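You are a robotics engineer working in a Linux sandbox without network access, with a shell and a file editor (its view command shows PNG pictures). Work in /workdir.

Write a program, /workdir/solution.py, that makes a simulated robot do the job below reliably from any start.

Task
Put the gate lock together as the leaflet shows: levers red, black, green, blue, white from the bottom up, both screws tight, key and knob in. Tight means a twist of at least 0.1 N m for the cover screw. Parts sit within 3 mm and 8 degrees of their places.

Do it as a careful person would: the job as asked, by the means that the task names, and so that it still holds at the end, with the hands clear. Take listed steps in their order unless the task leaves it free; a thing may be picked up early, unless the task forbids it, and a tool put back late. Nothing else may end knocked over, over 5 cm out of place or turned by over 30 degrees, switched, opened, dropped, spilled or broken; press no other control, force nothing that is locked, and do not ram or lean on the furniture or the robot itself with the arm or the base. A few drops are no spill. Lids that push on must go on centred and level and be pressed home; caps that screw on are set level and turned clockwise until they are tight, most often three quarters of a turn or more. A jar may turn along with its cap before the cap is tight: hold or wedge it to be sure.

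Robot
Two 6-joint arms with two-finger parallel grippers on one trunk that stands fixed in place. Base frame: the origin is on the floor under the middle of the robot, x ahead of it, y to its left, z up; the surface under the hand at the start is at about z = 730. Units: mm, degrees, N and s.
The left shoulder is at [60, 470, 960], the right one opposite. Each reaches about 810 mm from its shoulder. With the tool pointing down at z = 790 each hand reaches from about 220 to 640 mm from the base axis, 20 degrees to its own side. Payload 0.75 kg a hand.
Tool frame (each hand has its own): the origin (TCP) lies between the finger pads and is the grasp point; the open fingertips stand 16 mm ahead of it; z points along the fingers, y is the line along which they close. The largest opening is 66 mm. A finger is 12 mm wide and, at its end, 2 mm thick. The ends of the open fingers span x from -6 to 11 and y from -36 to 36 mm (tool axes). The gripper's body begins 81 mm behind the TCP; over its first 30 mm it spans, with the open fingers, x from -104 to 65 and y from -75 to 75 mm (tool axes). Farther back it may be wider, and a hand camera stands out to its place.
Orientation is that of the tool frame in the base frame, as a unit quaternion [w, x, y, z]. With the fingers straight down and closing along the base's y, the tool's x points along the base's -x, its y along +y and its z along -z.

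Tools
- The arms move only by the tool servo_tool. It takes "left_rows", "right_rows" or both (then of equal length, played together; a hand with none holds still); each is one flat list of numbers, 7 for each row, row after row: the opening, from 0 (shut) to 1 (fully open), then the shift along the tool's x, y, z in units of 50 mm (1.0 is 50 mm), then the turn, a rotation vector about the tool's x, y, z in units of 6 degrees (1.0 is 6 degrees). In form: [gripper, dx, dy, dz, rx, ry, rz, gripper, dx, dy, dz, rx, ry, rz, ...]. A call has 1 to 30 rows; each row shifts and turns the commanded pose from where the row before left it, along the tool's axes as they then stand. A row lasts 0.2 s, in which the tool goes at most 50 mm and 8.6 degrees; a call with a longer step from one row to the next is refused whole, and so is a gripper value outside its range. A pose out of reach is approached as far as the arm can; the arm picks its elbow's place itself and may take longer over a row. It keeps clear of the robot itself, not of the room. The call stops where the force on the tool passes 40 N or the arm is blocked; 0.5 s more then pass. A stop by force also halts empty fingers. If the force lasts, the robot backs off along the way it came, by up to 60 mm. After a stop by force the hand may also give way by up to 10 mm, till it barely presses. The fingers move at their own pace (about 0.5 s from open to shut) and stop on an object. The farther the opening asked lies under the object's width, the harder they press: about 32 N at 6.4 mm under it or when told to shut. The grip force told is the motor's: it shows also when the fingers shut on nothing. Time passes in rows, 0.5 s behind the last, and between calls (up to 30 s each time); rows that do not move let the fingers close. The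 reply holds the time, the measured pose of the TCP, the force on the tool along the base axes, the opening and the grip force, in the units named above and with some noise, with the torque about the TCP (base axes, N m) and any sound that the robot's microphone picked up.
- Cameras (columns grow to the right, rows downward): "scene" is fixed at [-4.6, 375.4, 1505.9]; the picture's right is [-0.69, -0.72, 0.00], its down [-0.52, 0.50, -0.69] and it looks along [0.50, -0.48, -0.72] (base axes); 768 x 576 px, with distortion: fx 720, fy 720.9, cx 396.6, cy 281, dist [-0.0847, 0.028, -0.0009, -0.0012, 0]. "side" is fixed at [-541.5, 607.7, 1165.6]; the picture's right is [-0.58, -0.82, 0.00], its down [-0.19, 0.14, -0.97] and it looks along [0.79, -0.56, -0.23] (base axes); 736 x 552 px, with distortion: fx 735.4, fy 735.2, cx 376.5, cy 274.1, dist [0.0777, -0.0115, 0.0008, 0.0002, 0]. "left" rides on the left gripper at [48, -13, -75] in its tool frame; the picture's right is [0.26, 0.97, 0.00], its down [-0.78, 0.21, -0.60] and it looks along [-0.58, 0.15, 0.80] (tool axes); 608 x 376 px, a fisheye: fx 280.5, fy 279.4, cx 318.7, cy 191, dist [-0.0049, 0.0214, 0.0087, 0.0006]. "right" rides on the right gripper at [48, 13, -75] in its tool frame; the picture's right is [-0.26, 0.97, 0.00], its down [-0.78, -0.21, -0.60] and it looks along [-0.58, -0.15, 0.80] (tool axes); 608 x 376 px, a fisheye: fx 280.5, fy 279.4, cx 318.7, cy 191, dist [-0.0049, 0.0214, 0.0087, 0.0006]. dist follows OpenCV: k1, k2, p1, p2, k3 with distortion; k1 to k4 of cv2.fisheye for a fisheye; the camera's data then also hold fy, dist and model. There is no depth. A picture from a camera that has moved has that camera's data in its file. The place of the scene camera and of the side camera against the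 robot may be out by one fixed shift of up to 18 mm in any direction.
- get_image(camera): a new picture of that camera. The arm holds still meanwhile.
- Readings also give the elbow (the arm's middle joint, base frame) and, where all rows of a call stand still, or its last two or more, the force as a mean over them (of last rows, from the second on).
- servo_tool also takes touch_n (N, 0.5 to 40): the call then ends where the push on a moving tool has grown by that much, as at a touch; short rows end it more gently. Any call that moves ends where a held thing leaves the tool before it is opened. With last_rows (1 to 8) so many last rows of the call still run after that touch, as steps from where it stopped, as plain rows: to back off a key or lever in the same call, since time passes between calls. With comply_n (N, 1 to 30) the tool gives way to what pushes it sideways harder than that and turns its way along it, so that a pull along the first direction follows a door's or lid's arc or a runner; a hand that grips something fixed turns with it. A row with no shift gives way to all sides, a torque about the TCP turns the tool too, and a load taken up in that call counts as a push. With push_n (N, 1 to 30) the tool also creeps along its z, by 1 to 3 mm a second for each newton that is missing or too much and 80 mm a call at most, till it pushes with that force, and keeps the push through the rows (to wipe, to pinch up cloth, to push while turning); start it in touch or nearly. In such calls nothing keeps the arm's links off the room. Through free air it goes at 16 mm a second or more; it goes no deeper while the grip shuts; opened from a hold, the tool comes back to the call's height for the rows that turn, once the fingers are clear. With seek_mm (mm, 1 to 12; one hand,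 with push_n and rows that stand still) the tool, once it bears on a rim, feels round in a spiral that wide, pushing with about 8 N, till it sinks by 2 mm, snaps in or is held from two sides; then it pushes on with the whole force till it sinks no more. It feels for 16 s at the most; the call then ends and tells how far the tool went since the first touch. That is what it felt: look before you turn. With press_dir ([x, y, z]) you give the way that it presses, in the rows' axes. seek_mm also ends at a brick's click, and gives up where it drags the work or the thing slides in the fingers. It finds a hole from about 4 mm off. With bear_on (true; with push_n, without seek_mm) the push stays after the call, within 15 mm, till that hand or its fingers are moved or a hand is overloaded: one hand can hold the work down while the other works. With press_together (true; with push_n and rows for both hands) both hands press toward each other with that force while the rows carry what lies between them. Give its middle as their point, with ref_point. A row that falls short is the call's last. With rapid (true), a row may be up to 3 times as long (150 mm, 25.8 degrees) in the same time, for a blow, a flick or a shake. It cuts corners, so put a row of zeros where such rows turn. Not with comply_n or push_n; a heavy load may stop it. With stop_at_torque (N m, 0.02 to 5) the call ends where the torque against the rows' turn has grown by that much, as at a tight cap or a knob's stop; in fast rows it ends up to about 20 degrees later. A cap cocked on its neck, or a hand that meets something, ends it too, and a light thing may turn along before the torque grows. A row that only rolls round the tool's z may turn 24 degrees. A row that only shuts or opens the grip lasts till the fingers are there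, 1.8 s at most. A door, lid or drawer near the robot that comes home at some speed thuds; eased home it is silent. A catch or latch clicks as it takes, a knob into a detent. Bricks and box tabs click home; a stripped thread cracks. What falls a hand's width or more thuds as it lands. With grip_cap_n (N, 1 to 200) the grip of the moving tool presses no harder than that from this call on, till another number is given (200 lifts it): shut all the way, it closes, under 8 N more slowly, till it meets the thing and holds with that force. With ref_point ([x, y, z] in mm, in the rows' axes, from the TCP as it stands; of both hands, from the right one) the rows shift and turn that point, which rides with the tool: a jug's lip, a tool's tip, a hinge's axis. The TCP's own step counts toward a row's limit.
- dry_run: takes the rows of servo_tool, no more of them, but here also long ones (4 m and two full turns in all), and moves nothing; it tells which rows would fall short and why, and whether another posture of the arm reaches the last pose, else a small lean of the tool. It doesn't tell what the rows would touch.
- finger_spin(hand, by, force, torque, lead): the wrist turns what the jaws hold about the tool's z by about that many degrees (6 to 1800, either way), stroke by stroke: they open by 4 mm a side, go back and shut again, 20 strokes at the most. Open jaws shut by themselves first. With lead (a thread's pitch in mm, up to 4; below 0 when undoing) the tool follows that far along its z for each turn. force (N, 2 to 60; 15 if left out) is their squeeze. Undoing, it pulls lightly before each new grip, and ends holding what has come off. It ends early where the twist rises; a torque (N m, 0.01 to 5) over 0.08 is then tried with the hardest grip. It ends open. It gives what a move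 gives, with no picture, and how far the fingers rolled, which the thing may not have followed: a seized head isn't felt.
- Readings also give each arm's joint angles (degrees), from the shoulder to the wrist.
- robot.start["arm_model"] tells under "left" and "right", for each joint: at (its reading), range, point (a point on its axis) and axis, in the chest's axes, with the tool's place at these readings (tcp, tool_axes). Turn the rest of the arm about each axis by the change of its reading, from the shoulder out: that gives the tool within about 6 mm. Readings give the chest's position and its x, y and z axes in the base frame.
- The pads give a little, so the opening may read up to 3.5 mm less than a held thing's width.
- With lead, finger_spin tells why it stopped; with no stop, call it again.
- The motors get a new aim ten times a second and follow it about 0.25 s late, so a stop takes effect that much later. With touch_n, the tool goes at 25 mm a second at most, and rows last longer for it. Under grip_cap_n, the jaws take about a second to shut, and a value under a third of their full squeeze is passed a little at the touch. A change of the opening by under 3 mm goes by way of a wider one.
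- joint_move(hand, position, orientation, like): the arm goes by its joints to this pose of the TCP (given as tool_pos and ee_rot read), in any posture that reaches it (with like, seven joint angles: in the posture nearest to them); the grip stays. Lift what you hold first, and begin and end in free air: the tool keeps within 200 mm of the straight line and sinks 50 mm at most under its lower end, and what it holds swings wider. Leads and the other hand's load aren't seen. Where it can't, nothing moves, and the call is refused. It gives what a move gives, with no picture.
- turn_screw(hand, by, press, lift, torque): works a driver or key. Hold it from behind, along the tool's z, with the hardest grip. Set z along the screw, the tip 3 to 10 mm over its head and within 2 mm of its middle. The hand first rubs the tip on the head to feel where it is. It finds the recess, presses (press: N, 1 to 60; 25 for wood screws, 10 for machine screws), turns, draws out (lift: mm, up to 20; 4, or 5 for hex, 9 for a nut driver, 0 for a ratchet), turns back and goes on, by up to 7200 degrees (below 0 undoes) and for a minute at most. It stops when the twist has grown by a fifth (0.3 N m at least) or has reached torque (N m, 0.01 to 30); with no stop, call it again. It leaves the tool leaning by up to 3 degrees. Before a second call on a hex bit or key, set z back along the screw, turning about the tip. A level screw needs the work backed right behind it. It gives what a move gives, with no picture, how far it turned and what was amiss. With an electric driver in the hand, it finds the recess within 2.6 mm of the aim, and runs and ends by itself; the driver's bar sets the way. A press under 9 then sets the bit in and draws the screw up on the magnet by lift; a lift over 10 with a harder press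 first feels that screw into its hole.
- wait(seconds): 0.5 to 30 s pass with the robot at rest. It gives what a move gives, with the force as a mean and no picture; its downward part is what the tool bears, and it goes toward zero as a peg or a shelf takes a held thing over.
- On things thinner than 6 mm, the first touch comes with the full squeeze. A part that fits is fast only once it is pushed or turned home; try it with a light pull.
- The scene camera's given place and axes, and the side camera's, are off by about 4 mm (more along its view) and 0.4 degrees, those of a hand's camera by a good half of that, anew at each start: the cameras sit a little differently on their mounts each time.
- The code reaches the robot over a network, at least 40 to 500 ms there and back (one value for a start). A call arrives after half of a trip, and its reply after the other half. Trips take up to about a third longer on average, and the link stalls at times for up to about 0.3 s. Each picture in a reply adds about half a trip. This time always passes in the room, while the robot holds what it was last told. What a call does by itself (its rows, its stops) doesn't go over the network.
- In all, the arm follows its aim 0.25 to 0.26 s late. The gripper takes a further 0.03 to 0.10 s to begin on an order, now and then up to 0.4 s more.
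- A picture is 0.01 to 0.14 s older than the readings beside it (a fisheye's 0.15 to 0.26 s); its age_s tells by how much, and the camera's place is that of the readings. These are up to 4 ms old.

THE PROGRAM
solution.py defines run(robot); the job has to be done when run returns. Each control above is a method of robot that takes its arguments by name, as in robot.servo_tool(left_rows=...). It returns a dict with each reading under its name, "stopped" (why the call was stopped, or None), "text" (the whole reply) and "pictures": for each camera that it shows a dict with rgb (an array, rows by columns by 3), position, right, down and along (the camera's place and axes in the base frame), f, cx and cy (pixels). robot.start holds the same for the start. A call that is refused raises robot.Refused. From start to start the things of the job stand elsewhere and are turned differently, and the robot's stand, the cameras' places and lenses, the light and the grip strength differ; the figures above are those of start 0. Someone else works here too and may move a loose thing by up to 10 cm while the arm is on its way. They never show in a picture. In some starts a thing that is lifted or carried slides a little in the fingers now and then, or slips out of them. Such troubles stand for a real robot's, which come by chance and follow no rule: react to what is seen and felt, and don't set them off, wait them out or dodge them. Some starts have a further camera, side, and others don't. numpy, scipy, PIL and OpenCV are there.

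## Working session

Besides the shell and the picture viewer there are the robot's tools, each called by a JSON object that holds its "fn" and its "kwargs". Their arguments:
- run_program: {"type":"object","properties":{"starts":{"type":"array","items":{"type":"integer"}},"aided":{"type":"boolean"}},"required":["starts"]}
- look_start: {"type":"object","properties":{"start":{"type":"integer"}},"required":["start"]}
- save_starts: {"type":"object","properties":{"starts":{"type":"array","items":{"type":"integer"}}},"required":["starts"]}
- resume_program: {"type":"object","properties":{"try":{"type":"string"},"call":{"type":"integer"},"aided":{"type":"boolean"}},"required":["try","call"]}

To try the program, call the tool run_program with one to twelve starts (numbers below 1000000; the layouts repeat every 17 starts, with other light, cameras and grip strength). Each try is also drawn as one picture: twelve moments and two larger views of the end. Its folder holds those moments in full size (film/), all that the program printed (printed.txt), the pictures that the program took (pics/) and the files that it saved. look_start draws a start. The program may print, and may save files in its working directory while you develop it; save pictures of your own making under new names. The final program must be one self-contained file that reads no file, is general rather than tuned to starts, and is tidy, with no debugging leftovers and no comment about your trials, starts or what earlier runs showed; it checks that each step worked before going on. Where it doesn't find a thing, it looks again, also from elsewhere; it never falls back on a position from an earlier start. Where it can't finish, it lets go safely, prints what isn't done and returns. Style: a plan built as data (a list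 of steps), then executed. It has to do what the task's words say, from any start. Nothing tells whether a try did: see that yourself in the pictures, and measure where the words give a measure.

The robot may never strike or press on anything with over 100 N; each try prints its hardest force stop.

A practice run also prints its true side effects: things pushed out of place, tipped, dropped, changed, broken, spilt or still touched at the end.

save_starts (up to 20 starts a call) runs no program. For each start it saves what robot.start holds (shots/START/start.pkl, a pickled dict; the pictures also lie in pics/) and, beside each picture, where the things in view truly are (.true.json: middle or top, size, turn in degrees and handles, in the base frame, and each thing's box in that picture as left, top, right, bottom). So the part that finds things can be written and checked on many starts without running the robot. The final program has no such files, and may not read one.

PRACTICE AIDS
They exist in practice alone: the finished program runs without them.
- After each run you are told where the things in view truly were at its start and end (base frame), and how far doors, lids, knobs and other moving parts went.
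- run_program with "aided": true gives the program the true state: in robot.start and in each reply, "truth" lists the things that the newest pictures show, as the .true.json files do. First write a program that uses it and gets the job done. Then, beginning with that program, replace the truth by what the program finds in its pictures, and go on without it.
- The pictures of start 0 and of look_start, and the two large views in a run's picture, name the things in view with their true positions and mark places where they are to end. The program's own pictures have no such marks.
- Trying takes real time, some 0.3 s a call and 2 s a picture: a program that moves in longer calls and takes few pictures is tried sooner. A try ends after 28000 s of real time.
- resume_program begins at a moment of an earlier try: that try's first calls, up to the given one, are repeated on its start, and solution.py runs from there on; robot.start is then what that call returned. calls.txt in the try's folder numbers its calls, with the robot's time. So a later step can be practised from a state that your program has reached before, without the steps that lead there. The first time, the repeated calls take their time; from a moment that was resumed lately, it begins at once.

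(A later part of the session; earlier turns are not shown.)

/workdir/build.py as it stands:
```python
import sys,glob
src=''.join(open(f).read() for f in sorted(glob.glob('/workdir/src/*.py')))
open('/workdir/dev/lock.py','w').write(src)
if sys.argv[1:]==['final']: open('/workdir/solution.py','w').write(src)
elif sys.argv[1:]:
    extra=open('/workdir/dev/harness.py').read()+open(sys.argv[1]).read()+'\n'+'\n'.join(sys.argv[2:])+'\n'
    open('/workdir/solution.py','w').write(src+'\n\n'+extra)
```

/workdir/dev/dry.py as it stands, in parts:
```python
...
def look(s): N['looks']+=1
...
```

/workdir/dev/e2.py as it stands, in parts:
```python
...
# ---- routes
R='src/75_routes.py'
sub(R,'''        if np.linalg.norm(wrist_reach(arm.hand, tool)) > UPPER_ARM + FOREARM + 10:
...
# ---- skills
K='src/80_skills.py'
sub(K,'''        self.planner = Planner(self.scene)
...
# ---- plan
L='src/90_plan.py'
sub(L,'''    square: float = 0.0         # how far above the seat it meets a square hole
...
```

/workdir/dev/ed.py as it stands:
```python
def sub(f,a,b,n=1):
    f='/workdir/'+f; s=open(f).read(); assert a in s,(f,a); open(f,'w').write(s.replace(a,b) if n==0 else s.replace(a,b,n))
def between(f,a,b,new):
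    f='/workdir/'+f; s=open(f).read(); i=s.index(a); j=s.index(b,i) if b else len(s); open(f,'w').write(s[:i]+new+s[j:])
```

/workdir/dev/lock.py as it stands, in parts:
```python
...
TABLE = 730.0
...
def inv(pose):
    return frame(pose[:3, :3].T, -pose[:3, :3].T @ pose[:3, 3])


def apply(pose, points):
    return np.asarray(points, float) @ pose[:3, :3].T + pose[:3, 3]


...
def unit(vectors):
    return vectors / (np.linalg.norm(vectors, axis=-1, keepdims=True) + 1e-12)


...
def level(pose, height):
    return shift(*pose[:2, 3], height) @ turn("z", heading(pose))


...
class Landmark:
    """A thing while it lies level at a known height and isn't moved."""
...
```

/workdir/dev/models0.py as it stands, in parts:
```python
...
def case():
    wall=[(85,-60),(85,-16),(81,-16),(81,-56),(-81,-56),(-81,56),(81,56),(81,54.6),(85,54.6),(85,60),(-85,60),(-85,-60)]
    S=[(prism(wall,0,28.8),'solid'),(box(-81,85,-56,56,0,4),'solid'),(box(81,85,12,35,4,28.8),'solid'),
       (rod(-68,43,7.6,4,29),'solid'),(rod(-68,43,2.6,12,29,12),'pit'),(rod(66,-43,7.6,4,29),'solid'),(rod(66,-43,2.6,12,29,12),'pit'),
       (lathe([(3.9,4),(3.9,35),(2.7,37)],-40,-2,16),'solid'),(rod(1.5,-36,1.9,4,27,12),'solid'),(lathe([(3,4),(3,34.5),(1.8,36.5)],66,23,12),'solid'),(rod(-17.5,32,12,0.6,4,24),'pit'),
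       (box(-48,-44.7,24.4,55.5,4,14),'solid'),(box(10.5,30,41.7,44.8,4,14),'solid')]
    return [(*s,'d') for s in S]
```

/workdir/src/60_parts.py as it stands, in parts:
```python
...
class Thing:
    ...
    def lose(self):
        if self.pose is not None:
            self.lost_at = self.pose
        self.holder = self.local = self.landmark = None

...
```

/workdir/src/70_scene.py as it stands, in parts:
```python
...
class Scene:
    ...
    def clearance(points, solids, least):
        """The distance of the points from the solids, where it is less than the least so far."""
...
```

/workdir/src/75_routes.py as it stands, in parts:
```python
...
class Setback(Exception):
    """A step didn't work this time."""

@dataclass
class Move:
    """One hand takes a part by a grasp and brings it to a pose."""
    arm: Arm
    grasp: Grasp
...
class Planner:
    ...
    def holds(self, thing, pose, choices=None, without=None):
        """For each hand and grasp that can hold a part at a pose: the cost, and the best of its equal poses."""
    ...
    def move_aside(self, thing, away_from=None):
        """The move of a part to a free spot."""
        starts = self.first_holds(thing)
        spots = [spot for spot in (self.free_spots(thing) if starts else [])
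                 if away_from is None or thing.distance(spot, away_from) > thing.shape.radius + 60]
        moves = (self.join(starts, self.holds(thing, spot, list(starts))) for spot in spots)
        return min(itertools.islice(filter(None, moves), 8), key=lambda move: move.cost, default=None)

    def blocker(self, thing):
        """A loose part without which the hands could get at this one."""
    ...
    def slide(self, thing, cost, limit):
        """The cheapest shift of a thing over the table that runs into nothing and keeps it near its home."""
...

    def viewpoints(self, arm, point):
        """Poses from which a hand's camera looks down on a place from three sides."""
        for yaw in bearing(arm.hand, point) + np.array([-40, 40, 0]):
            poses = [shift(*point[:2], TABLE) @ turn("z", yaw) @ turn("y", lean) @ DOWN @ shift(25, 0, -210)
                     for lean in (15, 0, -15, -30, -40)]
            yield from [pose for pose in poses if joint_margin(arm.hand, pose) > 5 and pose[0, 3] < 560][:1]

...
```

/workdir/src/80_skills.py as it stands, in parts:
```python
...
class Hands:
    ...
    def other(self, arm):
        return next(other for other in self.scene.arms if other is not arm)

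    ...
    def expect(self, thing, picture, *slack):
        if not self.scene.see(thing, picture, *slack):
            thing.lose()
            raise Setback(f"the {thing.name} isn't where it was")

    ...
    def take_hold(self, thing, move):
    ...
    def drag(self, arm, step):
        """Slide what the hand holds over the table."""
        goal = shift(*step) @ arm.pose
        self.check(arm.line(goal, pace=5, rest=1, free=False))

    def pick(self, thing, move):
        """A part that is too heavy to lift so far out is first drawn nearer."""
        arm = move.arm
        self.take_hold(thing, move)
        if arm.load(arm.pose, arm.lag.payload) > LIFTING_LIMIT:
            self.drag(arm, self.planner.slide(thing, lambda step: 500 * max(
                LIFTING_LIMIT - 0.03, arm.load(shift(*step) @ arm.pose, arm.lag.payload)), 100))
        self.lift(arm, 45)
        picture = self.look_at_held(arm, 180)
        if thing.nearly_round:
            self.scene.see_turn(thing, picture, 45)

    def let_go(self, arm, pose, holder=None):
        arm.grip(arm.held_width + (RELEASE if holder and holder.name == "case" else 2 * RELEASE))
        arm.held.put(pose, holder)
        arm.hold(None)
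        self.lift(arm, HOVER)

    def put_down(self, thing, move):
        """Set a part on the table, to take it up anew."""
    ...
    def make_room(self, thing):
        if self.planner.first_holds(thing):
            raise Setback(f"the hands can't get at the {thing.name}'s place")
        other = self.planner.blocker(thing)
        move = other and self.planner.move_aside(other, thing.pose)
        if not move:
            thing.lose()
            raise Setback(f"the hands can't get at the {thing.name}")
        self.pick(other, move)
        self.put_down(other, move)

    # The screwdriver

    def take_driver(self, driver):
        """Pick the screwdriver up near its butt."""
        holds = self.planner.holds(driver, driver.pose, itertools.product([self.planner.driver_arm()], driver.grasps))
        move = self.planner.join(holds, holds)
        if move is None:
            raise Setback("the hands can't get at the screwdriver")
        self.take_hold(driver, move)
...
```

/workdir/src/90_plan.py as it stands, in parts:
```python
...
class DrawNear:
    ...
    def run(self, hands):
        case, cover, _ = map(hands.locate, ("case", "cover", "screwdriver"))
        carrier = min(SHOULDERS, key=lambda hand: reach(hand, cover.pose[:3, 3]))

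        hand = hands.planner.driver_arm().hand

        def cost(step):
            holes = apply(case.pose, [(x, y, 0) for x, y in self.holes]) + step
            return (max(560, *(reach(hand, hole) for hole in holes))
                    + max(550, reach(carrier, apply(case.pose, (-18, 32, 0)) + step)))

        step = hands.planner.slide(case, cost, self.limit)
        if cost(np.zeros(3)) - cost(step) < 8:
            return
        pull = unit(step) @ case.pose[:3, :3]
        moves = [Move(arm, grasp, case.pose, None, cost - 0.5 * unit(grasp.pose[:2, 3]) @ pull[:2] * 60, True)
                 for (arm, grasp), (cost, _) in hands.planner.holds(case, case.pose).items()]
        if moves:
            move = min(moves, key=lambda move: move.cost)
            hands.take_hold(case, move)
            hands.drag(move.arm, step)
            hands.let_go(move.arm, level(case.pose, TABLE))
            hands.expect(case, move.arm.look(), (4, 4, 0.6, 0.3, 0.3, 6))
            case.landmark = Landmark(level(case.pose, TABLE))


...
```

View /workdir/runs/062_start13/pics/000_scene.png

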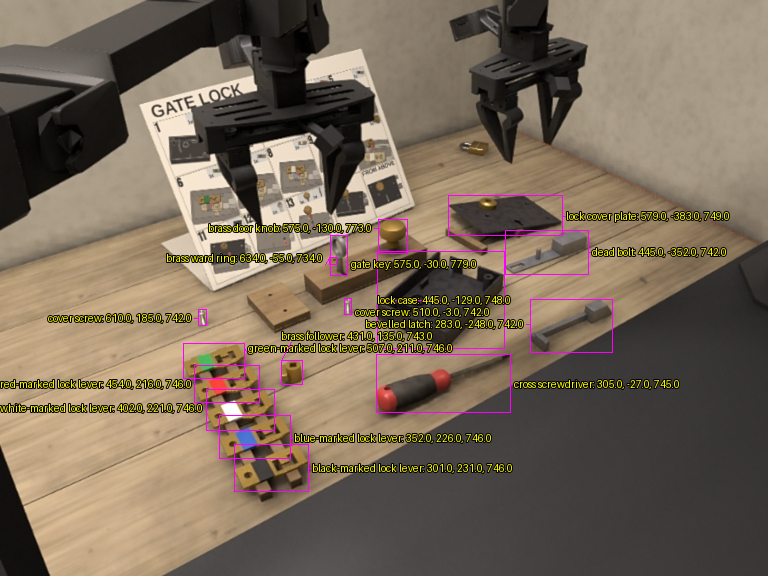

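```bash
cd /workdir; cat src/10_geometry.py | sed -n 60,160p; grep -n "KEY_BLOCK" -A3 src/25_models.py | head -30; grep -n "^RING" -A3 src/25_models.py
```

```text
    """Carries small twists from the pose's own axes into those that it is given in."""
    rotation = pose[:3, :3]
    matrix = np.zeros((6, 6))
    matrix[:3, :3] = matrix[3:, 3:] = rotation
    matrix[:3, 3:] = np.radians(np.cross(pose[:3, 3], rotation.T).T)
    return matrix


def unit(vectors):
    return vectors / (np.linalg.norm(vectors, axis=-1, keepdims=True) + 1e-12)


def angle(a, b):
    return math.degrees(math.acos(np.clip(a @ b, -1, 1)))


def heading(pose):
    return math.degrees(math.atan2(pose[1, 0], pose[0, 0]))


def level(pose, height):
    return shift(*pose[:2, 3], height) @ turn("z", heading(pose))


def upright(tool):
    """The same pose of a hand, pointing straight down."""
    return level(tool @ inv(DOWN), tool[2, 3]) @ DOWN


def raised(pose, by):
    return shift(z=by) @ pose


def swung(pose, point, degrees):
    """Turned about the upright axis through a point."""
    return shift(*point) @ turn("z", degrees) @ shift(*-point) @ pose


def rescale(value, low, high):
    """0 at low, 1 at high, clipped."""
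    return np.clip((value - low) / (high - low), 0, 1)


UP = np.array([0.0, 0.0, 1.0])
DOWN = turn("y", 180)


# ---------------------------------------------------------------- kinematics

SHOULDERS = {"left": (60, 470, 960), "right": (60, -470, 960)}
UPPER_ARM, FOREARM, HAND, ELBOW_OFFSET = 305.9, 300.0, 199.8, 11.3
JOINT_LOW = np.array([-170, -100, 24, -115, 10, -170])
JOINT_HIGH = np.array([170, 70, 140, 115, 121, 170])
JOINT_AXES = (2, 1, 1, 2, 1, 2)
JOINT_SIGNS = {"left": (-1, 1, 1, -1, 1, -1), "right": (1, 1, 1, 1, 1, 1)}


def joint_frames(hand, q):
    """The frames of the six joints, then that of the tool."""
    links = (turn("z", q[0]), turn("y", q[1] + ELBOW_OFFSET),
             shift(z=UPPER_ARM) @ turn("y", q[2] - ELBOW_OFFSET), turn("z", q[3]),
             shift(z=FOREARM) @ turn("y", q[4]), turn("z", q[5]), shift(z=HAND))
    return list(itertools.accumulate(links, np.matmul, initial=shift(*SHOULDERS[hand])))[1:]


def forward(hand, q):
    return joint_frames(hand, q)[-1]


def wrist_reach(hand, pose):
    """The wrist's place as seen from the shoulder."""
    return pose[:3, 3] - HAND * pose[:3, 2] - SHOULDERS[hand]


def bearing(hand, point):
    x, y, _ = point - SHOULDERS[hand]
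    return math.degrees(math.atan2(y, x))


def reach(hand, point):
    return np.linalg.norm((point - SHOULDERS[hand])[:2])


def inverse(hand, pose):
    """Joint angles, elbow up; the arm is stretched toward a pose that lies too far."""
    wrist = wrist_reach(hand, pose)
    d = np.clip(np.linalg.norm(wrist), 50, UPPER_ARM + FOREARM - 1.7)
    base = math.degrees(math.atan2(wrist[1], wrist[0]))
    lean = angle(unit(wrist), UP)
    upper = lean - math.degrees(math.acos((UPPER_ARM**2 + d * d - FOREARM**2) / (2 * UPPER_ARM * d)))
    lower = lean + math.degrees(math.acos((FOREARM**2 + d * d - UPPER_ARM**2) / (2 * FOREARM * d)))
    m = (turn("z", base) @ turn("y", lower))[:3, :3].T @ pose[:3, :3]
    return np.array([base, upper - ELBOW_OFFSET, lower - upper + ELBOW_OFFSET,
                     math.degrees(math.atan2(m[1, 2], m[0, 2])), angle(m[:, 2], UP),
                     math.degrees(math.atan2(m[2, 1], -m[2, 0]))])


def joint_margin(hand, pose):
    """How many degrees the nearest joint limit is off; below zero where the pose is out of reach."""
    q = inverse(hand, pose)
    return min(np.min(q - JOINT_LOW), np.min(JOINT_HIGH - q))
66:KEY_BLOCK = Shape([(box(-100, 100, -27, 27, 0, 30), "wood")], 3)
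67-KEY_IN_BLOCK = shift(-50, 0, 6)
68-
69-
25:RING = Shape([(rod(0, 0, 9.2, 0, 8.6, 20), "brass"), (rod(0, 0, 2.75, 0, 8.6, 12), "hole")], 1.0)
26-
27-FOLLOWER = Shape([
28-    (rod(0, 0, 10.2, 0, 24.2, 24), "brass"), (box(-4.3, 4.3, -4.3, 4.3, 0, 24.2), "hole"),
```

```bash
cd /workdir/dev; cp -r ../src src_bak7; cat > /tmp/e1.py <<'EOF'
from ed import *
sub('src/80_skills.py','''    def pick(self, thing, move):
        """A part that is too heavy''','''    def slide(self, thing, step):
        """Draw a thing over the table by a grasp that faces the way it goes. Returns whether there is one."""
        pull = unit(step) @ thing.pose[:3, :3]
        moves = [Move(arm, grasp, pose, None, cost - 30 * unit(grasp.pose[:2, 3]) @ pull[:2], True)
                 for (arm, grasp), (cost, pose) in self.planner.holds(thing, thing.pose).items()]
        if not moves:
            return False
        move, start = min(moves, key=lambda move: move.cost), thing.pose
        self.take_hold(thing, move)
        self.drag(move.arm, step)
        self.let_go(move.arm, level(thing.pose, TABLE) @ inv(level(start, TABLE)) @ start)
        self.expect(thing, move.arm.look(), np.hypot((4, 4, 0.6, 0.3, 0.3, 6), thing.wobble))
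        return True

    def pick(self, thing, move):
        """A part that is too heavy''')
between('src/80_skills.py','''        other = self.planner.blocker(thing)
''','''    # The screwdriver''','''        other = self.planner.blocker(thing)
        move = other and self.planner.move_aside(other, thing.pose)
        if move:
            self.pick(other, move)
            self.put_down(other, move)
        elif not (other and self.slide(other, self.planner.step_away(other, thing))):
            thing.lose()
            raise Setback(f"the hands can't get at the {thing.name}")

''')
sub('src/75_routes.py','''    def viewpoints(self, arm, point):''','''    def step_away(self, other, thing):
        """The shift that takes one thing a finger's room off another."""
        middle = apply(thing.pose, [thing.shape.middle])
        return self.slide(other, lambda step: -self.scene.clearance(middle - step, [(other.shape, other.pose)], 45), 100)

    def viewpoints(self, arm, point):''')
between('src/90_plan.py','''        if cost(np.zeros(3)) - cost(step) < 8:''','''

@dataclass
class RunDown''','''        if cost(np.zeros(3)) - cost(step) > 8 and hands.slide(case, step):
            case.landmark = Landmark(level(case.pose, TABLE))
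''')
EOF
cp /tmp/e1.py tmp_e.py; python3 tmp_e.py; cat ed.py; cd ..; python3 build.py; sed -n '/class DrawNear/,/class RunDown/p' src/90_plan.py; sed -n '/def make_room/,/def take_driver/p' src/80_skills.py; cd dev; OMP_NUM_THREADS=1 timeout 500 python3 dry.py 11
```

```text
def sub(f,a,b,n=1):
    f='/workdir/'+f; s=open(f).read(); assert a in s,(f,a); open(f,'w').write(s.replace(a,b) if n==0 else s.replace(a,b,n))
def between(f,a,b,new):
    f='/workdir/'+f; s=open(f).read(); i=s.index(a); j=s.index(b,i) if b else len(s); open(f,'w').write(s[:i]+new+s[j:])
class DrawNear:
    """Slide the case a little toward a shoulder, so that a hand can stand upright over each screw."""
    holes: tuple
    limit: float = 100

    def __str__(self):
        return "draw the case nearer"

    def run(self, hands):
        case, cover, _ = map(hands.locate, ("case", "cover", "screwdriver"))
        carrier = min(SHOULDERS, key=lambda hand: reach(hand, cover.pose[:3, 3]))

        hand = hands.planner.driver_arm().hand

        def cost(step):
            holes = apply(case.pose, [(x, y, 0) for x, y in self.holes]) + step
            return (max(560, *(reach(hand, hole) for hole in holes))
                    + max(550, reach(carrier, apply(case.pose, (-18, 32, 0)) + step)))

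        step = hands.planner.slide(case, cost, self.limit)
        if cost(np.zeros(3)) - cost(step) > 8 and hands.slide(case, step):
            case.landmark = Landmark(level(case.pose, TABLE))


@dataclass
class RunDown:
    def make_room(self, thing):
        if self.planner.first_holds(thing):
            raise Setback(f"the hands can't get at the {thing.name}'s place")
        other = self.planner.blocker(thing)
        move = other and self.planner.move_aside(other, thing.pose)
        if move:
            self.pick(other, move)
            self.put_down(other, move)
        elif not (other and self.slide(other, self.planner.step_away(other, thing))):
            thing.lose()
            raise Setback(f"the hands can't get at the {thing.name}")

    # The screwdriver

    def take_driver(self, driver):
11 bol:r10/3 rin:drag48>r0/1 red:l28/3 bla:l21/5 gre:l28/3 blu:l21/4 whi:l21/3>HIT-2 lat:r10/5 fol:l28/6 Dr:drag24 cov:r0/2 fir:r7/1 sec:l42/6 Ru:r0@560 Ru:r0@405 Ti:view250l35>r0@560>q-61 Ti:view250l35>r0@405>q-31 Pu: key:r14/1 kno:r21/1 Wi: {'calls': 459, 'rows': 1775, 'looks': 117} 16
```

```bash
cd /workdir; grep -H cpu runs/061*/printed.txt; grep STEP runs/061_start88/dbg.txt; python3 build.py dev/x0.py "LIMIT=58" "FAILS=2"
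```

```text
runs/061_start85/printed.txt:cpu 142 MB 290
runs/061_start86/printed.txt:cpu 85 MB 309
runs/061_start87/printed.txt:cpu 122 MB 286
runs/061_start88/printed.txt:cpu 130 MB 281
runs/061_start89/printed.txt:cpu 118 MB 290
runs/061_start90/printed.txt:cpu 161 MB 358
runs/061_start91/printed.txt:cpu 139 MB 290
runs/061_start92/printed.txt:cpu 103 MB 291
runs/061_start93/printed.txt:cpu 163 MB 290
STEP 0 find the parts call 0 t 0.0 wall 0
STEP 1 put the bolt in call 20 t 29.4 wall 274
STEP 2 put the ring in call 89 t 139.5 wall 421
STEP 3 put the red lever in call 118 t 175.8 wall 488
STEP 4 put the black lever in call 145 t 204.4 wall 536
STEP 5 put the green lever in call 171 t 231.1 wall 582
STEP 6 put the blue lever in call 214 t 286.2 wall 650
STEP 7 put the white lever in call 236 t 309.7 wall 682
STEP 8 put the latch in call 258 t 333.2 wall 719
STEP 9 put the follower in call 287 t 364.9 wall 787
STEP 10 draw the case nearer call 407 t 509.7 wall 1238
STEP 11 put the cover in call 407 t 509.7 wall 1238
STEP 12 put the first screw in call 433 t 542.6 wall 1301
STEP 13 put the second screw in call 455 t 569.6 wall 1362
STEP 14 run the first screw down call 477 t 595.0 wall 1415
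STEP 15 run the second screw down call 550 t 696.8 wall 1669
STEP 16 tighten the first screw call 622 t 802.5 wall 1920
STEP 17 tighten the second screw call 686 t 890.2 wall 2089
STEP 18 put the screwdriver back call 714 t 928.9 wall 2200
STEP 19 put the key in call 727 t 949.4 wall 2223
STEP 20 put the knob in call 750 t 972.2 wall 2262
```

{"fn": "run_program", "kwargs": {"starts": [94,95,96,97,99,100,101,102,103,108], "aided": true}}

```text
start 94: the program ran to its end; ended at 1206 s after 687 calls; force stops 0; side effects: lk driver is still touched; picture: runs/063_start94/film.png
truly, at the start (base frame, mm): lock case middle [416.0, -205.0, 748.0], turned -90.0 degrees; dead bolt middle [416.0, -450.0, 742.0], turned -90.0 degrees; brass ward ring middle [384.0, -322.0, 734.0], turned -68.0 degrees; red-marked lock lever middle [468.0, 127.0, 746.0], turned -88.0 degrees; black-marked lock lever middle [315.0, 121.0, 746.0], turned -88.0 degrees; green-marked lock lever middle [521.0, 129.0, 746.0], turned -88.0 degrees; blue-marked lock lever middle [366.0, 123.0, 746.0], turned -88.0 degrees; white-marked lock lever middle [416.0, 125.0, 746.0], turned -88.0 degrees; bevelled latch middle [317.0, -466.0, 742.0], turned 60.0 degrees; brass follower middle [488.0, 43.0, 743.0], turned -121.0 degrees; lock cover plate middle [553.0, -431.0, 751.0], turned -63.0 degrees; gate key middle [601.0, -146.0, 779.0], turned -99.0 degrees; brass door knob middle [302.0, -353.0, 767.0], turned -82.0 degrees; cover screw middle [529.0, -281.0, 742.0], turned 44.0 degrees; cover screw middle [635.0, 47.0, 742.0], turned 81.0 degrees; lever rest middle [416.0, 126.0, 737.0], turned -88.0 degrees
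truly, at the end (base frame, mm): lock case middle [411.0, -201.0, 748.0], turned -85.0 degrees; dead bolt middle [411.0, -231.0, 746.0], turned -84.0 degrees; brass ward ring middle [375.0, -206.0, 738.0], turned -93.0 degrees; red-marked lock lever middle [405.0, -188.0, 740.0], turned -85.0 degrees; black-marked lock lever middle [407.0, -188.0, 744.0], turned -85.0 degrees; green-marked lock lever middle [405.0, -188.0, 748.0], turned -85.0 degrees; blue-marked lock lever middle [407.0, -188.0, 752.0], turned -83.0 degrees; white-marked lock lever middle [403.0, -188.0, 756.0], turned -87.0 degrees; bevelled latch middle [451.0, -226.0, 746.0], turned -85.0 degrees; brass follower middle [441.0, -177.0, 747.0], turned -84.0 degrees; lock cover plate middle [411.0, -200.0, 767.0], turned -85.0 degrees; gate key middle [601.0, -146.0, 779.0], turned -99.0 degrees; brass door knob middle [302.0, -353.0, 767.0], turned -82.0 degrees; cover screw middle [447.0, -129.0, 755.0], turned 40.0 degrees; cover screw middle [374.0, -270.0, 755.0], turned 11.0 degrees; cross screwdriver middle [382.0, -271.0, 865.0], turned 143.0 degrees
tighten the second screw: the cover isn't where it was
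TIMEOUT 687
cpu 153 MB 282

start 95: the program ran to its end; ended at 1065 s after 689 calls; force stops 0; side effects: lk knob is still touched; picture: runs/063_start95/film.png
truly, at the start (base frame, mm): lock case middle [385.0, -141.0, 748.0], turned -95.0 degrees; dead bolt middle [386.0, -346.0, 742.0], turned -85.0 degrees; brass ward ring middle [416.0, 14.0, 734.0], turned -25.0 degrees; red-marked lock lever middle [529.0, 191.0, 746.0], turned -75.0 degrees; black-marked lock lever middle [380.0, 151.0, 746.0], turned -75.0 degrees; green-marked lock lever middle [580.0, 205.0, 746.0], turned -75.0 degrees; blue-marked lock lever middle [430.0, 164.0, 746.0], turned -75.0 degrees; white-marked lock lever middle [478.0, 178.0, 746.0], turned -75.0 degrees; bevelled latch middle [294.0, -323.0, 742.0], turned -68.0 degrees; brass follower middle [335.0, 34.0, 743.0], turned 115.0 degrees; lock cover plate middle [520.0, -390.0, 751.0], turned -88.0 degrees; gate key middle [500.0, -120.0, 779.0], turned -86.0 degrees; brass door knob middle [540.0, -188.0, 767.0], turned 38.0 degrees; cover screw middle [443.0, 69.0, 742.0], turned -129.0 degrees; cover screw middle [590.0, -30.0, 742.0], turned 118.0 degrees; key block middle [504.0, -170.0, 745.0], turned -86.0 degrees
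truly, at the end (base frame, mm): lock case middle [387.0, -140.0, 748.0], turned -95.0 degrees; dead bolt middle [382.0, -170.0, 746.0], turned -95.0 degrees; brass ward ring middle [350.0, -140.0, 738.0], turned -75.0 degrees; red-marked lock lever middle [383.0, -127.0, 740.0], turned -93.0 degrees; black-marked lock lever middle [386.0, -128.0, 744.0], turned -94.0 degrees; green-marked lock lever middle [384.0, -127.0, 748.0], turned -94.0 degrees; blue-marked lock lever middle [385.0, -128.0, 752.0], turned -94.0 degrees; white-marked lock lever middle [383.0, -128.0, 756.0], turned -94.0 degrees; bevelled latch middle [423.0, -172.0, 746.0], turned -95.0 degrees; brass follower middle [420.0, -122.0, 747.0], turned -94.0 degrees; lock cover plate middle [386.0, -140.0, 767.0], turned -95.0 degrees; gate key middle [351.0, -139.0, 786.0], turned -96.0 degrees; brass door knob middle [425.0, -125.0, 836.0], turned 7.0 degrees; cover screw middle [435.0, -76.0, 755.0], turned 151.0 degrees; cover screw middle [338.0, -202.0, 755.0], turned 8.0 degrees; key block middle [503.0, -170.0, 745.0], turned -86.0 degrees
put the bolt in: the bolt isn't where it was
TIMEOUT 689
cpu 130 MB 288

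start 96: the program ran to its end; ended at 926 s after 681 calls; force stops 0; side effects: none; picture: runs/063_start96/film.png
truly, at the start (base frame, mm): lock case middle [415.0, -106.0, 748.0], turned -88.0 degrees; dead bolt middle [375.0, -352.0, 742.0], turned -88.0 degrees; brass ward ring middle [457.0, -275.0, 734.0], turned -85.0 degrees; red-marked lock lever middle [409.0, 145.0, 746.0], turned -99.0 degrees; black-marked lock lever middle [257.0, 169.0, 746.0], turned -99.0 degrees; green-marked lock lever middle [461.0, 136.0, 746.0], turned -99.0 degrees; blue-marked lock lever middle [307.0, 161.0, 746.0], turned -99.0 degrees; white-marked lock lever middle [357.0, 153.0, 746.0], turned -99.0 degrees; bevelled latch middle [320.0, -434.0, 742.0], turned 87.0 degrees; brass follower middle [388.0, 263.0, 743.0], turned 175.0 degrees; lock cover plate middle [472.0, -359.0, 751.0], turned -92.0 degrees; gate key middle [525.0, -80.0, 779.0], turned -90.0 degrees; brass door knob middle [569.0, -201.0, 767.0], turned 17.0 degrees; cover screw middle [253.0, -62.0, 742.0], turned 5.0 degrees; cover screw middle [570.0, 148.0, 742.0], turned -61.0 degrees; lever rest middle [357.0, 153.0, 737.0], turned -99.0 degrees
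truly, at the end (base frame, mm): lock case middle [398.0, -120.0, 748.0], turned -89.0 degrees; dead bolt middle [397.0, -150.0, 746.0], turned -89.0 degrees; brass ward ring middle [362.0, -123.0, 738.0], turned -98.0 degrees; red-marked lock lever middle [393.0, -108.0, 740.0], turned -88.0 degrees; black-marked lock lever middle [395.0, -108.0, 744.0], turned -88.0 degrees; green-marked lock lever middle [393.0, -108.0, 748.0], turned -88.0 degrees; blue-marked lock lever middle [395.0, -107.0, 752.0], turned -87.0 degrees; white-marked lock lever middle [392.0, -107.0, 756.0], turned -87.0 degrees; bevelled latch middle [438.0, -148.0, 746.0], turned -89.0 degrees; brass follower middle [429.0, -98.0, 747.0], turned -88.0 degrees; lock cover plate middle [397.0, -120.0, 767.0], turned -89.0 degrees; gate key middle [525.0, -80.0, 779.0], turned -90.0 degrees; brass door knob middle [569.0, -201.0, 767.0], turned 17.0 degrees; cover screw middle [439.0, -51.0, 755.0], turned -98.0 degrees; cover screw middle [356.0, -187.0, 755.0], turned -84.0 degrees; key block middle [525.0, -130.0, 745.0], turned -90.0 degrees
put the latch in: the latch isn't in its place
TIMEOUT 681
cpu 129 MB 288

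start 97: the program ran to its end; ended at 1104 s after 731 calls; force stops 0; side effects: lk key is still touched; picture: runs/063_start97/film.png
truly, at the start (base frame, mm): lock case middle [439.0, -98.0, 748.0], turned -90.0 degrees; dead bolt middle [404.0, -308.0, 742.0], turned -83.0 degrees; brass ward ring middle [436.0, 30.0, 734.0], turned -51.0 degrees; red-marked lock lever middle [603.0, 192.0, 746.0], turned -99.0 degrees; black-marked lock lever middle [451.0, 216.0, 746.0], turned -99.0 degrees; green-marked lock lever middle [655.0, 183.0, 746.0], turned -99.0 degrees; blue-marked lock lever middle [502.0, 208.0, 746.0], turned -99.0 degrees; white-marked lock lever middle [551.0, 200.0, 746.0], turned -99.0 degrees; bevelled latch middle [325.0, -284.0, 742.0], turned -73.0 degrees; brass follower middle [434.0, 91.0, 743.0], turned -92.0 degrees; lock cover plate middle [559.0, -363.0, 751.0], turned 97.0 degrees; gate key middle [567.0, -65.0, 779.0], turned -82.0 degrees; brass door knob middle [580.0, -164.0, 773.0], turned -82.0 degrees; cover screw middle [382.0, 11.0, 742.0], turned -70.0 degrees; cover screw middle [646.0, -127.0, 742.0], turned -3.0 degrees; lever rest middle [552.0, 201.0, 737.0], turned -99.0 degrees
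truly, at the end (base frame, mm): lock case middle [401.0, -128.0, 748.0], turned -87.0 degrees; dead bolt middle [401.0, -158.0, 746.0], turned -87.0 degrees; brass ward ring middle [366.0, -132.0, 738.0], turned -108.0 degrees; red-marked lock lever middle [397.0, -116.0, 740.0], turned -86.0 degrees; black-marked lock lever middle [399.0, -116.0, 744.0], turned -86.0 degrees; green-marked lock lever middle [397.0, -116.0, 748.0], turned -86.0 degrees; blue-marked lock lever middle [397.0, -116.0, 752.0], turned -89.0 degrees; white-marked lock lever middle [394.0, -116.0, 756.0], turned -89.0 degrees; bevelled latch middle [442.0, -154.0, 746.0], turned -87.0 degrees; brass follower middle [432.0, -105.0, 747.0], turned -87.0 degrees; lock cover plate middle [402.0, -128.0, 767.0], turned -87.0 degrees; gate key middle [567.0, -65.0, 779.0], turned -82.0 degrees; brass door knob middle [422.0, 26.0, 767.0], turned -89.0 degrees; cover screw middle [441.0, -58.0, 755.0], turned -113.0 degrees; cover screw middle [362.0, -196.0, 755.0], turned -86.0 degrees; key block middle [574.0, -114.0, 745.0], turned -82.0 degrees
put the follower in: the follower doesn't show between the fingers
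put the cover in: the cover doesn't show between the fingers
TIMEOUT 731
cpu 144 MB 293

start 99: the program ran to its end; ended at 901 s after 688 calls; force stops 0; side effects: none; picture: runs/063_start99/film.png
truly, at the start (base frame, mm): lock case middle [414.0, -61.0, 748.0], turned -90.0 degrees; dead bolt middle [426.0, -297.0, 742.0], turned 96.0 degrees; brass ward ring middle [299.0, 133.0, 734.0], turned -60.0 degrees; red-marked lock lever middle [510.0, 192.0, 746.0], turned -92.0 degrees; black-marked lock lever middle [357.0, 198.0, 746.0], turned -92.0 degrees; green-marked lock lever middle [563.0, 190.0, 746.0], turned -92.0 degrees; blue-marked lock lever middle [408.0, 196.0, 746.0], turned -92.0 degrees; white-marked lock lever middle [458.0, 194.0, 746.0], turned -92.0 degrees; bevelled latch middle [334.0, -357.0, 742.0], turned -78.0 degrees; brass follower middle [342.0, -251.0, 743.0], turned -109.0 degrees; lock cover plate middle [556.0, -350.0, 751.0], turned -81.0 degrees; gate key middle [550.0, -91.0, 779.0], turned -93.0 degrees; brass door knob middle [577.0, -165.0, 768.0], turned 169.0 degrees; cover screw middle [639.0, 138.0, 742.0], turned 105.0 degrees; cover screw middle [431.0, 74.0, 742.0], turned -55.0 degrees; cross screwdriver middle [311.0, -45.0, 745.0], turned -94.0 degrees
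truly, at the end (base frame, mm): lock case middle [397.0, -98.0, 748.0], turned -88.0 degrees; dead bolt middle [397.0, -128.0, 746.0], turned -88.0 degrees; brass ward ring middle [362.0, -101.0, 738.0], turned -133.0 degrees; red-marked lock lever middle [392.0, -85.0, 740.0], turned -87.0 degrees; black-marked lock lever middle [395.0, -86.0, 744.0], turned -87.0 degrees; green-marked lock lever middle [393.0, -85.0, 748.0], turned -87.0 degrees; blue-marked lock lever middle [394.0, -85.0, 752.0], turned -87.0 degrees; white-marked lock lever middle [392.0, -85.0, 756.0], turned -87.0 degrees; bevelled latch middle [438.0, -124.0, 746.0], turned -88.0 degrees; brass follower middle [428.0, -75.0, 747.0], turned -84.0 degrees; lock cover plate middle [397.0, -97.0, 767.0], turned -88.0 degrees; gate key middle [362.0, -101.0, 786.0], turned -88.0 degrees; brass door knob middle [429.0, -78.0, 778.0], turned -174.0 degrees; cover screw middle [357.0, -165.0, 755.0], turned 62.0 degrees; cover screw middle [438.0, -28.0, 755.0], turned -61.0 degrees; cover rest middle [556.0, -350.0, 737.0], turned -81.0 degrees
end 687 896.3
cpu 123 MB 289

start 100: the program ran to its end; ended at 996 s after 687 calls; force stops 0; side effects: none; picture: runs/063_start100/film.png
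truly, at the start (base frame, mm): lock case middle [443.0, -107.0, 748.0], turned -77.0 degrees; dead bolt middle [424.0, -315.0, 742.0], turned -89.0 degrees; brass ward ring middle [705.0, 175.0, 734.0], turned -93.0 degrees; red-marked lock lever middle [475.0, 222.0, 746.0], turned -109.0 degrees; black-marked lock lever middle [329.0, 270.0, 746.0], turned -109.0 degrees; green-marked lock lever middle [525.0, 205.0, 746.0], turned -109.0 degrees; blue-marked lock lever middle [378.0, 254.0, 746.0], turned -109.0 degrees; white-marked lock lever middle [425.0, 238.0, 746.0], turned -109.0 degrees; bevelled latch middle [327.0, -336.0, 742.0], turned 64.0 degrees; brass follower middle [352.0, 75.0, 743.0], turned 19.0 degrees; lock cover plate middle [540.0, -367.0, 750.0], turned 80.0 degrees; gate key middle [605.0, -25.0, 779.0], turned -86.0 degrees; brass door knob middle [419.0, 83.0, 767.0], turned 156.0 degrees; cover screw middle [543.0, -178.0, 742.0], turned 62.0 degrees; cover screw middle [660.0, 243.0, 742.0], turned -158.0 degrees; lever rest middle [426.0, 239.0, 737.0], turned -109.0 degrees
truly, at the end (base frame, mm): lock case middle [422.0, -127.0, 748.0], turned -78.0 degrees; dead bolt middle [426.0, -156.0, 746.0], turned -78.0 degrees; brass ward ring middle [387.0, -136.0, 738.0], turned -171.0 degrees; red-marked lock lever middle [414.0, -115.0, 740.0], turned -79.0 degrees; black-marked lock lever middle [415.0, -115.0, 744.0], turned -80.0 degrees; green-marked lock lever middle [414.0, -115.0, 748.0], turned -80.0 degrees; blue-marked lock lever middle [415.0, -116.0, 752.0], turned -80.0 degrees; white-marked lock lever middle [413.0, -116.0, 756.0], turned -80.0 degrees; bevelled latch middle [465.0, -146.0, 746.0], turned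 -79.0 degrees; brass follower middle [449.0, -99.0, 747.0], turned -76.0 degrees; lock cover plate middle [422.0, -126.0, 767.0], turned -79.0 degrees; gate key middle [386.0, -136.0, 786.0], turned -80.0 degrees; brass door knob middle [450.0, -102.0, 778.0], turned 104.0 degrees; cover screw middle [450.0, -51.0, 755.0], turned 25.0 degrees; cover screw middle [393.0, -200.0, 755.0], turned 91.0 degrees; lever rest middle [429.0, 236.0, 737.0], turned -109.0 degrees
end 686 990.6
cpu 159 MB 291

start 101: the program ran to its end; ended at 1012 s after 683 calls; force stops 0; side effects: lk driver is still touched; picture: runs/063_start101/film.png
truly, at the start (base frame, mm): lock case middle [445.0, -230.0, 748.0], turned -91.0 degrees; dead bolt middle [428.0, -450.0, 742.0], turned -105.0 degrees; brass ward ring middle [350.0, -308.0, 734.0], turned 36.0 degrees; red-marked lock lever middle [512.0, 92.0, 746.0], turned -86.0 degrees; black-marked lock lever middle [359.0, 82.0, 746.0], turned -86.0 degrees; green-marked lock lever middle [565.0, 95.0, 746.0], turned -86.0 degrees; blue-marked lock lever middle [410.0, 85.0, 746.0], turned -86.0 degrees; white-marked lock lever middle [460.0, 89.0, 746.0], turned -86.0 degrees; bevelled latch middle [332.0, -465.0, 742.0], turned -108.0 degrees; brass follower middle [491.0, 173.0, 743.0], turned -137.0 degrees; lock cover plate middle [572.0, -514.0, 747.0], turned 1.0 degrees; gate key middle [600.0, -133.0, 779.0], turned -91.0 degrees; brass door knob middle [454.0, -61.0, 767.0], turned -13.0 degrees; cover screw middle [614.0, -334.0, 742.0], turned -134.0 degrees; cover screw middle [349.0, -130.0, 742.0], turned -121.0 degrees; cross screwdriver middle [298.0, -118.0, 745.0], turned -86.0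 degrees
truly, at the end (base frame, mm): lock case middle [446.0, -231.0, 748.0], turned -90.0 degrees; dead bolt middle [444.0, -260.0, 746.0], turned -90.0 degrees; brass ward ring middle [410.0, -233.0, 738.0], turned 20.0 degrees; red-marked lock lever middle [441.0, -218.0, 740.0], turned -90.0 degrees; black-marked lock lever middle [443.0, -218.0, 744.0], turned -90.0 degrees; green-marked lock lever middle [442.0, -218.0, 748.0], turned -90.0 degrees; blue-marked lock lever middle [443.0, -218.0, 752.0], turned -90.0 degrees; white-marked lock lever middle [440.0, -218.0, 756.0], turned -90.0 degrees; bevelled latch middle [484.0, -260.0, 746.0], turned -90.0 degrees; brass follower middle [478.0, -210.0, 747.0], turned -89.0 degrees; lock cover plate middle [446.0, -230.0, 767.0], turned -90.0 degrees; gate key middle [600.0, -133.0, 779.0], turned -91.0 degrees; brass door knob middle [454.0, -61.0, 767.0], turned -13.0 degrees; cover screw middle [489.0, -163.0, 755.0], turned -150.0 degrees; cover screw middle [403.0, -296.0, 755.0], turned -167.0 degrees; cross screwdriver middle [398.0, -296.0, 890.0], turned 161.0 degrees
TIMEOUT 683
cpu 130 MB 290

start 102: the program ran to its end; ended at 946 s after 678 calls; force stops 0; side effects: none; picture: runs/063_start102/film.png
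truly, at the start (base frame, mm): lock case middle [466.0, -105.0, 748.0], turned -89.0 degrees; dead bolt middle [419.0, -334.0, 742.0], turned -77.0 degrees; brass ward ring middle [555.0, -1.0, 734.0], turned 26.0 degrees; red-marked lock lever middle [595.0, 205.0, 746.0], turned -88.0 degrees; black-marked lock lever middle [442.0, 199.0, 746.0], turned -88.0 degrees; green-marked lock lever middle [648.0, 207.0, 746.0], turned -88.0 degrees; blue-marked lock lever middle [493.0, 201.0, 746.0], turned -88.0 degrees; white-marked lock lever middle [543.0, 203.0, 746.0], turned -88.0 degrees; bevelled latch middle [328.0, -416.0, 742.0], turned -91.0 degrees; brass follower middle [375.0, 137.0, 743.0], turned -24.0 degrees; lock cover plate middle [550.0, -357.0, 751.0], turned -88.0 degrees; gate key middle [608.0, -89.0, 779.0], turned -80.0 degrees; brass door knob middle [343.0, -248.0, 767.0], turned 119.0 degrees; cover screw middle [360.0, 29.0, 742.0], turned 164.0 degrees; cover screw middle [381.0, -28.0, 742.0], turned -37.0 degrees; cross screwdriver middle [295.0, 9.0, 745.0], turned -98.0 degrees
truly, at the end (base frame, mm): lock case middle [433.0, -132.0, 748.0], turned -88.0 degrees; dead bolt middle [432.0, -162.0, 746.0], turned -88.0 degrees; brass ward ring middle [397.0, -136.0, 738.0], turned 92.0 degrees; red-marked lock lever middle [429.0, -120.0, 740.0], turned -87.0 degrees; black-marked lock lever middle [431.0, -120.0, 744.0], turned -87.0 degrees; green-marked lock lever middle [429.0, -120.0, 748.0], turned -87.0 degrees; blue-marked lock lever middle [431.0, -120.0, 752.0], turned -85.0 degrees; white-marked lock lever middle [429.0, -120.0, 756.0], turned -85.0 degrees; bevelled latch middle [473.0, -159.0, 746.0], turned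 -88.0 degrees; brass follower middle [465.0, -110.0, 747.0], turned -93.0 degrees; lock cover plate middle [433.0, -132.0, 767.0], turned -88.0 degrees; gate key middle [397.0, -136.0, 786.0], turned -88.0 degrees; brass door knob middle [465.0, -112.0, 778.0], turned 87.0 degrees; cover screw middle [393.0, -200.0, 755.0], turned 121.0 degrees; cover screw middle [474.0, -63.0, 755.0], turned -110.0 degrees; cover rest middle [550.0, -357.0, 737.0], turned -88.0 degrees
end 677 941.3
cpu 141 MB 290

start 103: the program ran to its end; ended at 1289 s after 1113 calls; force stops 0; side effects: none; picture: runs/063_start103/film.png
truly, at the start (base frame, mm): lock case middle [408.0, -64.0, 748.0], turned -86.0 degrees; dead bolt middle [362.0, -250.0, 742.0], turned 89.0 degrees; brass ward ring middle [570.0, 152.0, 734.0], turned 164.0 degrees; red-marked lock lever middle [447.0, 190.0, 746.0], turned -90.0 degrees; black-marked lock lever middle [293.0, 190.0, 746.0], turned -90.0 degrees; green-marked lock lever middle [500.0, 190.0, 746.0], turned -90.0 degrees; blue-marked lock lever middle [345.0, 190.0, 746.0], turned -90.0 degrees; white-marked lock lever middle [394.0, 190.0, 746.0], turned -90.0 degrees; bevelled latch middle [275.0, -320.0, 742.0], turned 64.0 degrees; brass follower middle [427.0, 281.0, 743.0], turned 91.0 degrees; lock cover plate middle [516.0, -306.0, 751.0], turned -88.0 degrees; gate key middle [527.0, -33.0, 779.0], turned -92.0 degrees; brass door knob middle [556.0, -80.0, 767.0], turned 178.0 degrees; cover screw middle [269.0, 35.0, 742.0], turned -116.0 degrees; cover screw middle [254.0, 125.0, 742.0], turned -74.0 degrees; cross screwdriver middle [250.0, -108.0, 745.0], turned -95.0 degrees
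truly, at the end (base frame, mm): lock case middle [370.0, -103.0, 748.0], turned -84.0 degrees; dead bolt middle [372.0, -133.0, 746.0], turned -84.0 degrees; brass ward ring middle [335.0, -109.0, 738.0], turned 110.0 degrees; red-marked lock lever middle [364.0, -91.0, 740.0], turned -83.0 degrees; black-marked lock lever middle [366.0, -91.0, 744.0], turned -83.0 degrees; green-marked lock lever middle [365.0, -92.0, 748.0], turned -83.0 degrees; blue-marked lock lever middle [365.0, -92.0, 752.0], turned -83.0 degrees; white-marked lock lever middle [362.0, -91.0, 756.0], turned -85.0 degrees; bevelled latch middle [411.0, -128.0, 746.0], turned -83.0 degrees; brass follower middle [400.0, -79.0, 747.0], turned -84.0 degrees; lock cover plate middle [370.0, -103.0, 767.0], turned -84.0 degrees; gate key middle [527.0, -33.0, 779.0], turned -92.0 degrees; brass door knob middle [556.0, -80.0, 767.0], turned 178.0 degrees; cover screw middle [258.0, 17.0, 734.0], turned 168.0 degrees; cover screw middle [448.0, 54.0, 734.0], turned 135.0 degrees; lever rest middle [395.0, 189.0, 737.0], turned -90.0 degrees
put the second screw in: the second screw doesn't show between the fingers
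put the second screw in: the hands can't get at the second screw
put the second screw in: the hands can't get at the second screw
put the second screw in: the hands can't get at the second screw
put the second screw in: the hands can't get at the second screw
put the second screw in: the hands can't get at the second screw
put the second screw in: the second screw isn't where it was
put the second screw in: stopped in row 5 (right hand): the held thing left the tool; the commanded pose is now the measured one
FAILED 13 from call 344
run the first screw down: the cover isn't where it was
run the first screw down: the fingers miss the first screw
run the first screw down: the fingers miss the first screw
run the first screw down: the fingers miss the first screw
run the first screw down: the fingers miss the first screw
run the first screw down: the fingers miss the first screw
run the first screw down: the fingers miss the first screw
run the first screw down: the fingers miss the first screw
FAILED 14 from call 432
end 1111 1280.5
cpu 223 MB 289

start 108: the program ran to its end; ended at 1008 s after 712 calls; force stops 0; side effects: lk key is still touched; picture: runs/063_start108/film.png
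truly, at the start (base frame, mm): lock case middle [429.0, -81.0, 748.0], turned -100.0 degrees; dead bolt middle [433.0, -320.0, 742.0], turned -83.0 degrees; brass ward ring middle [675.0, 113.0, 734.0], turned 58.0 degrees; red-marked lock lever middle [448.0, 199.0, 746.0], turned -84.0 degrees; black-marked lock lever middle [295.0, 181.0, 746.0], turned -84.0 degrees; green-marked lock lever middle [500.0, 204.0, 746.0], turned -84.0 degrees; blue-marked lock lever middle [346.0, 187.0, 746.0], turned -84.0 degrees; white-marked lock lever middle [396.0, 193.0, 746.0], turned -84.0 degrees; bevelled latch middle [328.0, -350.0, 742.0], turned -99.0 degrees; brass follower middle [368.0, -236.0, 743.0], turned 102.0 degrees; lock cover plate middle [563.0, -294.0, 750.0], turned 2.0 degrees; gate key middle [595.0, -46.0, 779.0], turned -95.0 degrees; brass door knob middle [412.0, 88.0, 767.0], turned 17.0 degrees; cover screw middle [428.0, 273.0, 742.0], turned -77.0 degrees; cover screw middle [370.0, 294.0, 742.0], turned -76.0 degrees; lever rest middle [396.0, 193.0, 737.0], turned -84.0 degrees
truly, at the end (base frame, mm): lock case middle [390.0, -125.0, 748.0], turned -96.0 degrees; dead bolt middle [384.0, -155.0, 746.0], turned -96.0 degrees; brass ward ring middle [354.0, -123.0, 738.0], turned 83.0 degrees; red-marked lock lever middle [387.0, -113.0, 740.0], turned -96.0 degrees; black-marked lock lever middle [388.0, -112.0, 744.0], turned -95.0 degrees; green-marked lock lever middle [387.0, -112.0, 748.0], turned -95.0 degrees; blue-marked lock lever middle [387.0, -112.0, 752.0], turned -95.0 degrees; white-marked lock lever middle [385.0, -112.0, 756.0], turned -95.0 degrees; bevelled latch middle [425.0, -158.0, 746.0], turned -97.0 degrees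; brass follower middle [424.0, -107.0, 747.0], turned -95.0 degrees; lock cover plate middle [390.0, -124.0, 767.0], turned -96.0 degrees; gate key middle [354.0, -122.0, 806.0], turned -96.0 degrees; brass door knob middle [412.0, 88.0, 767.0], turned 17.0 degrees; cover screw middle [339.0, -186.0, 755.0], turned -68.0 degrees; cover screw middle [440.0, -62.0, 755.0], turned -28.0 degrees; cross screwdriver middle [291.0, -99.0, 738.0], turned -92.0 degrees
put the key in: something holds the fingers off the key
TIMEOUT 712
cpu 131 MB 288
```

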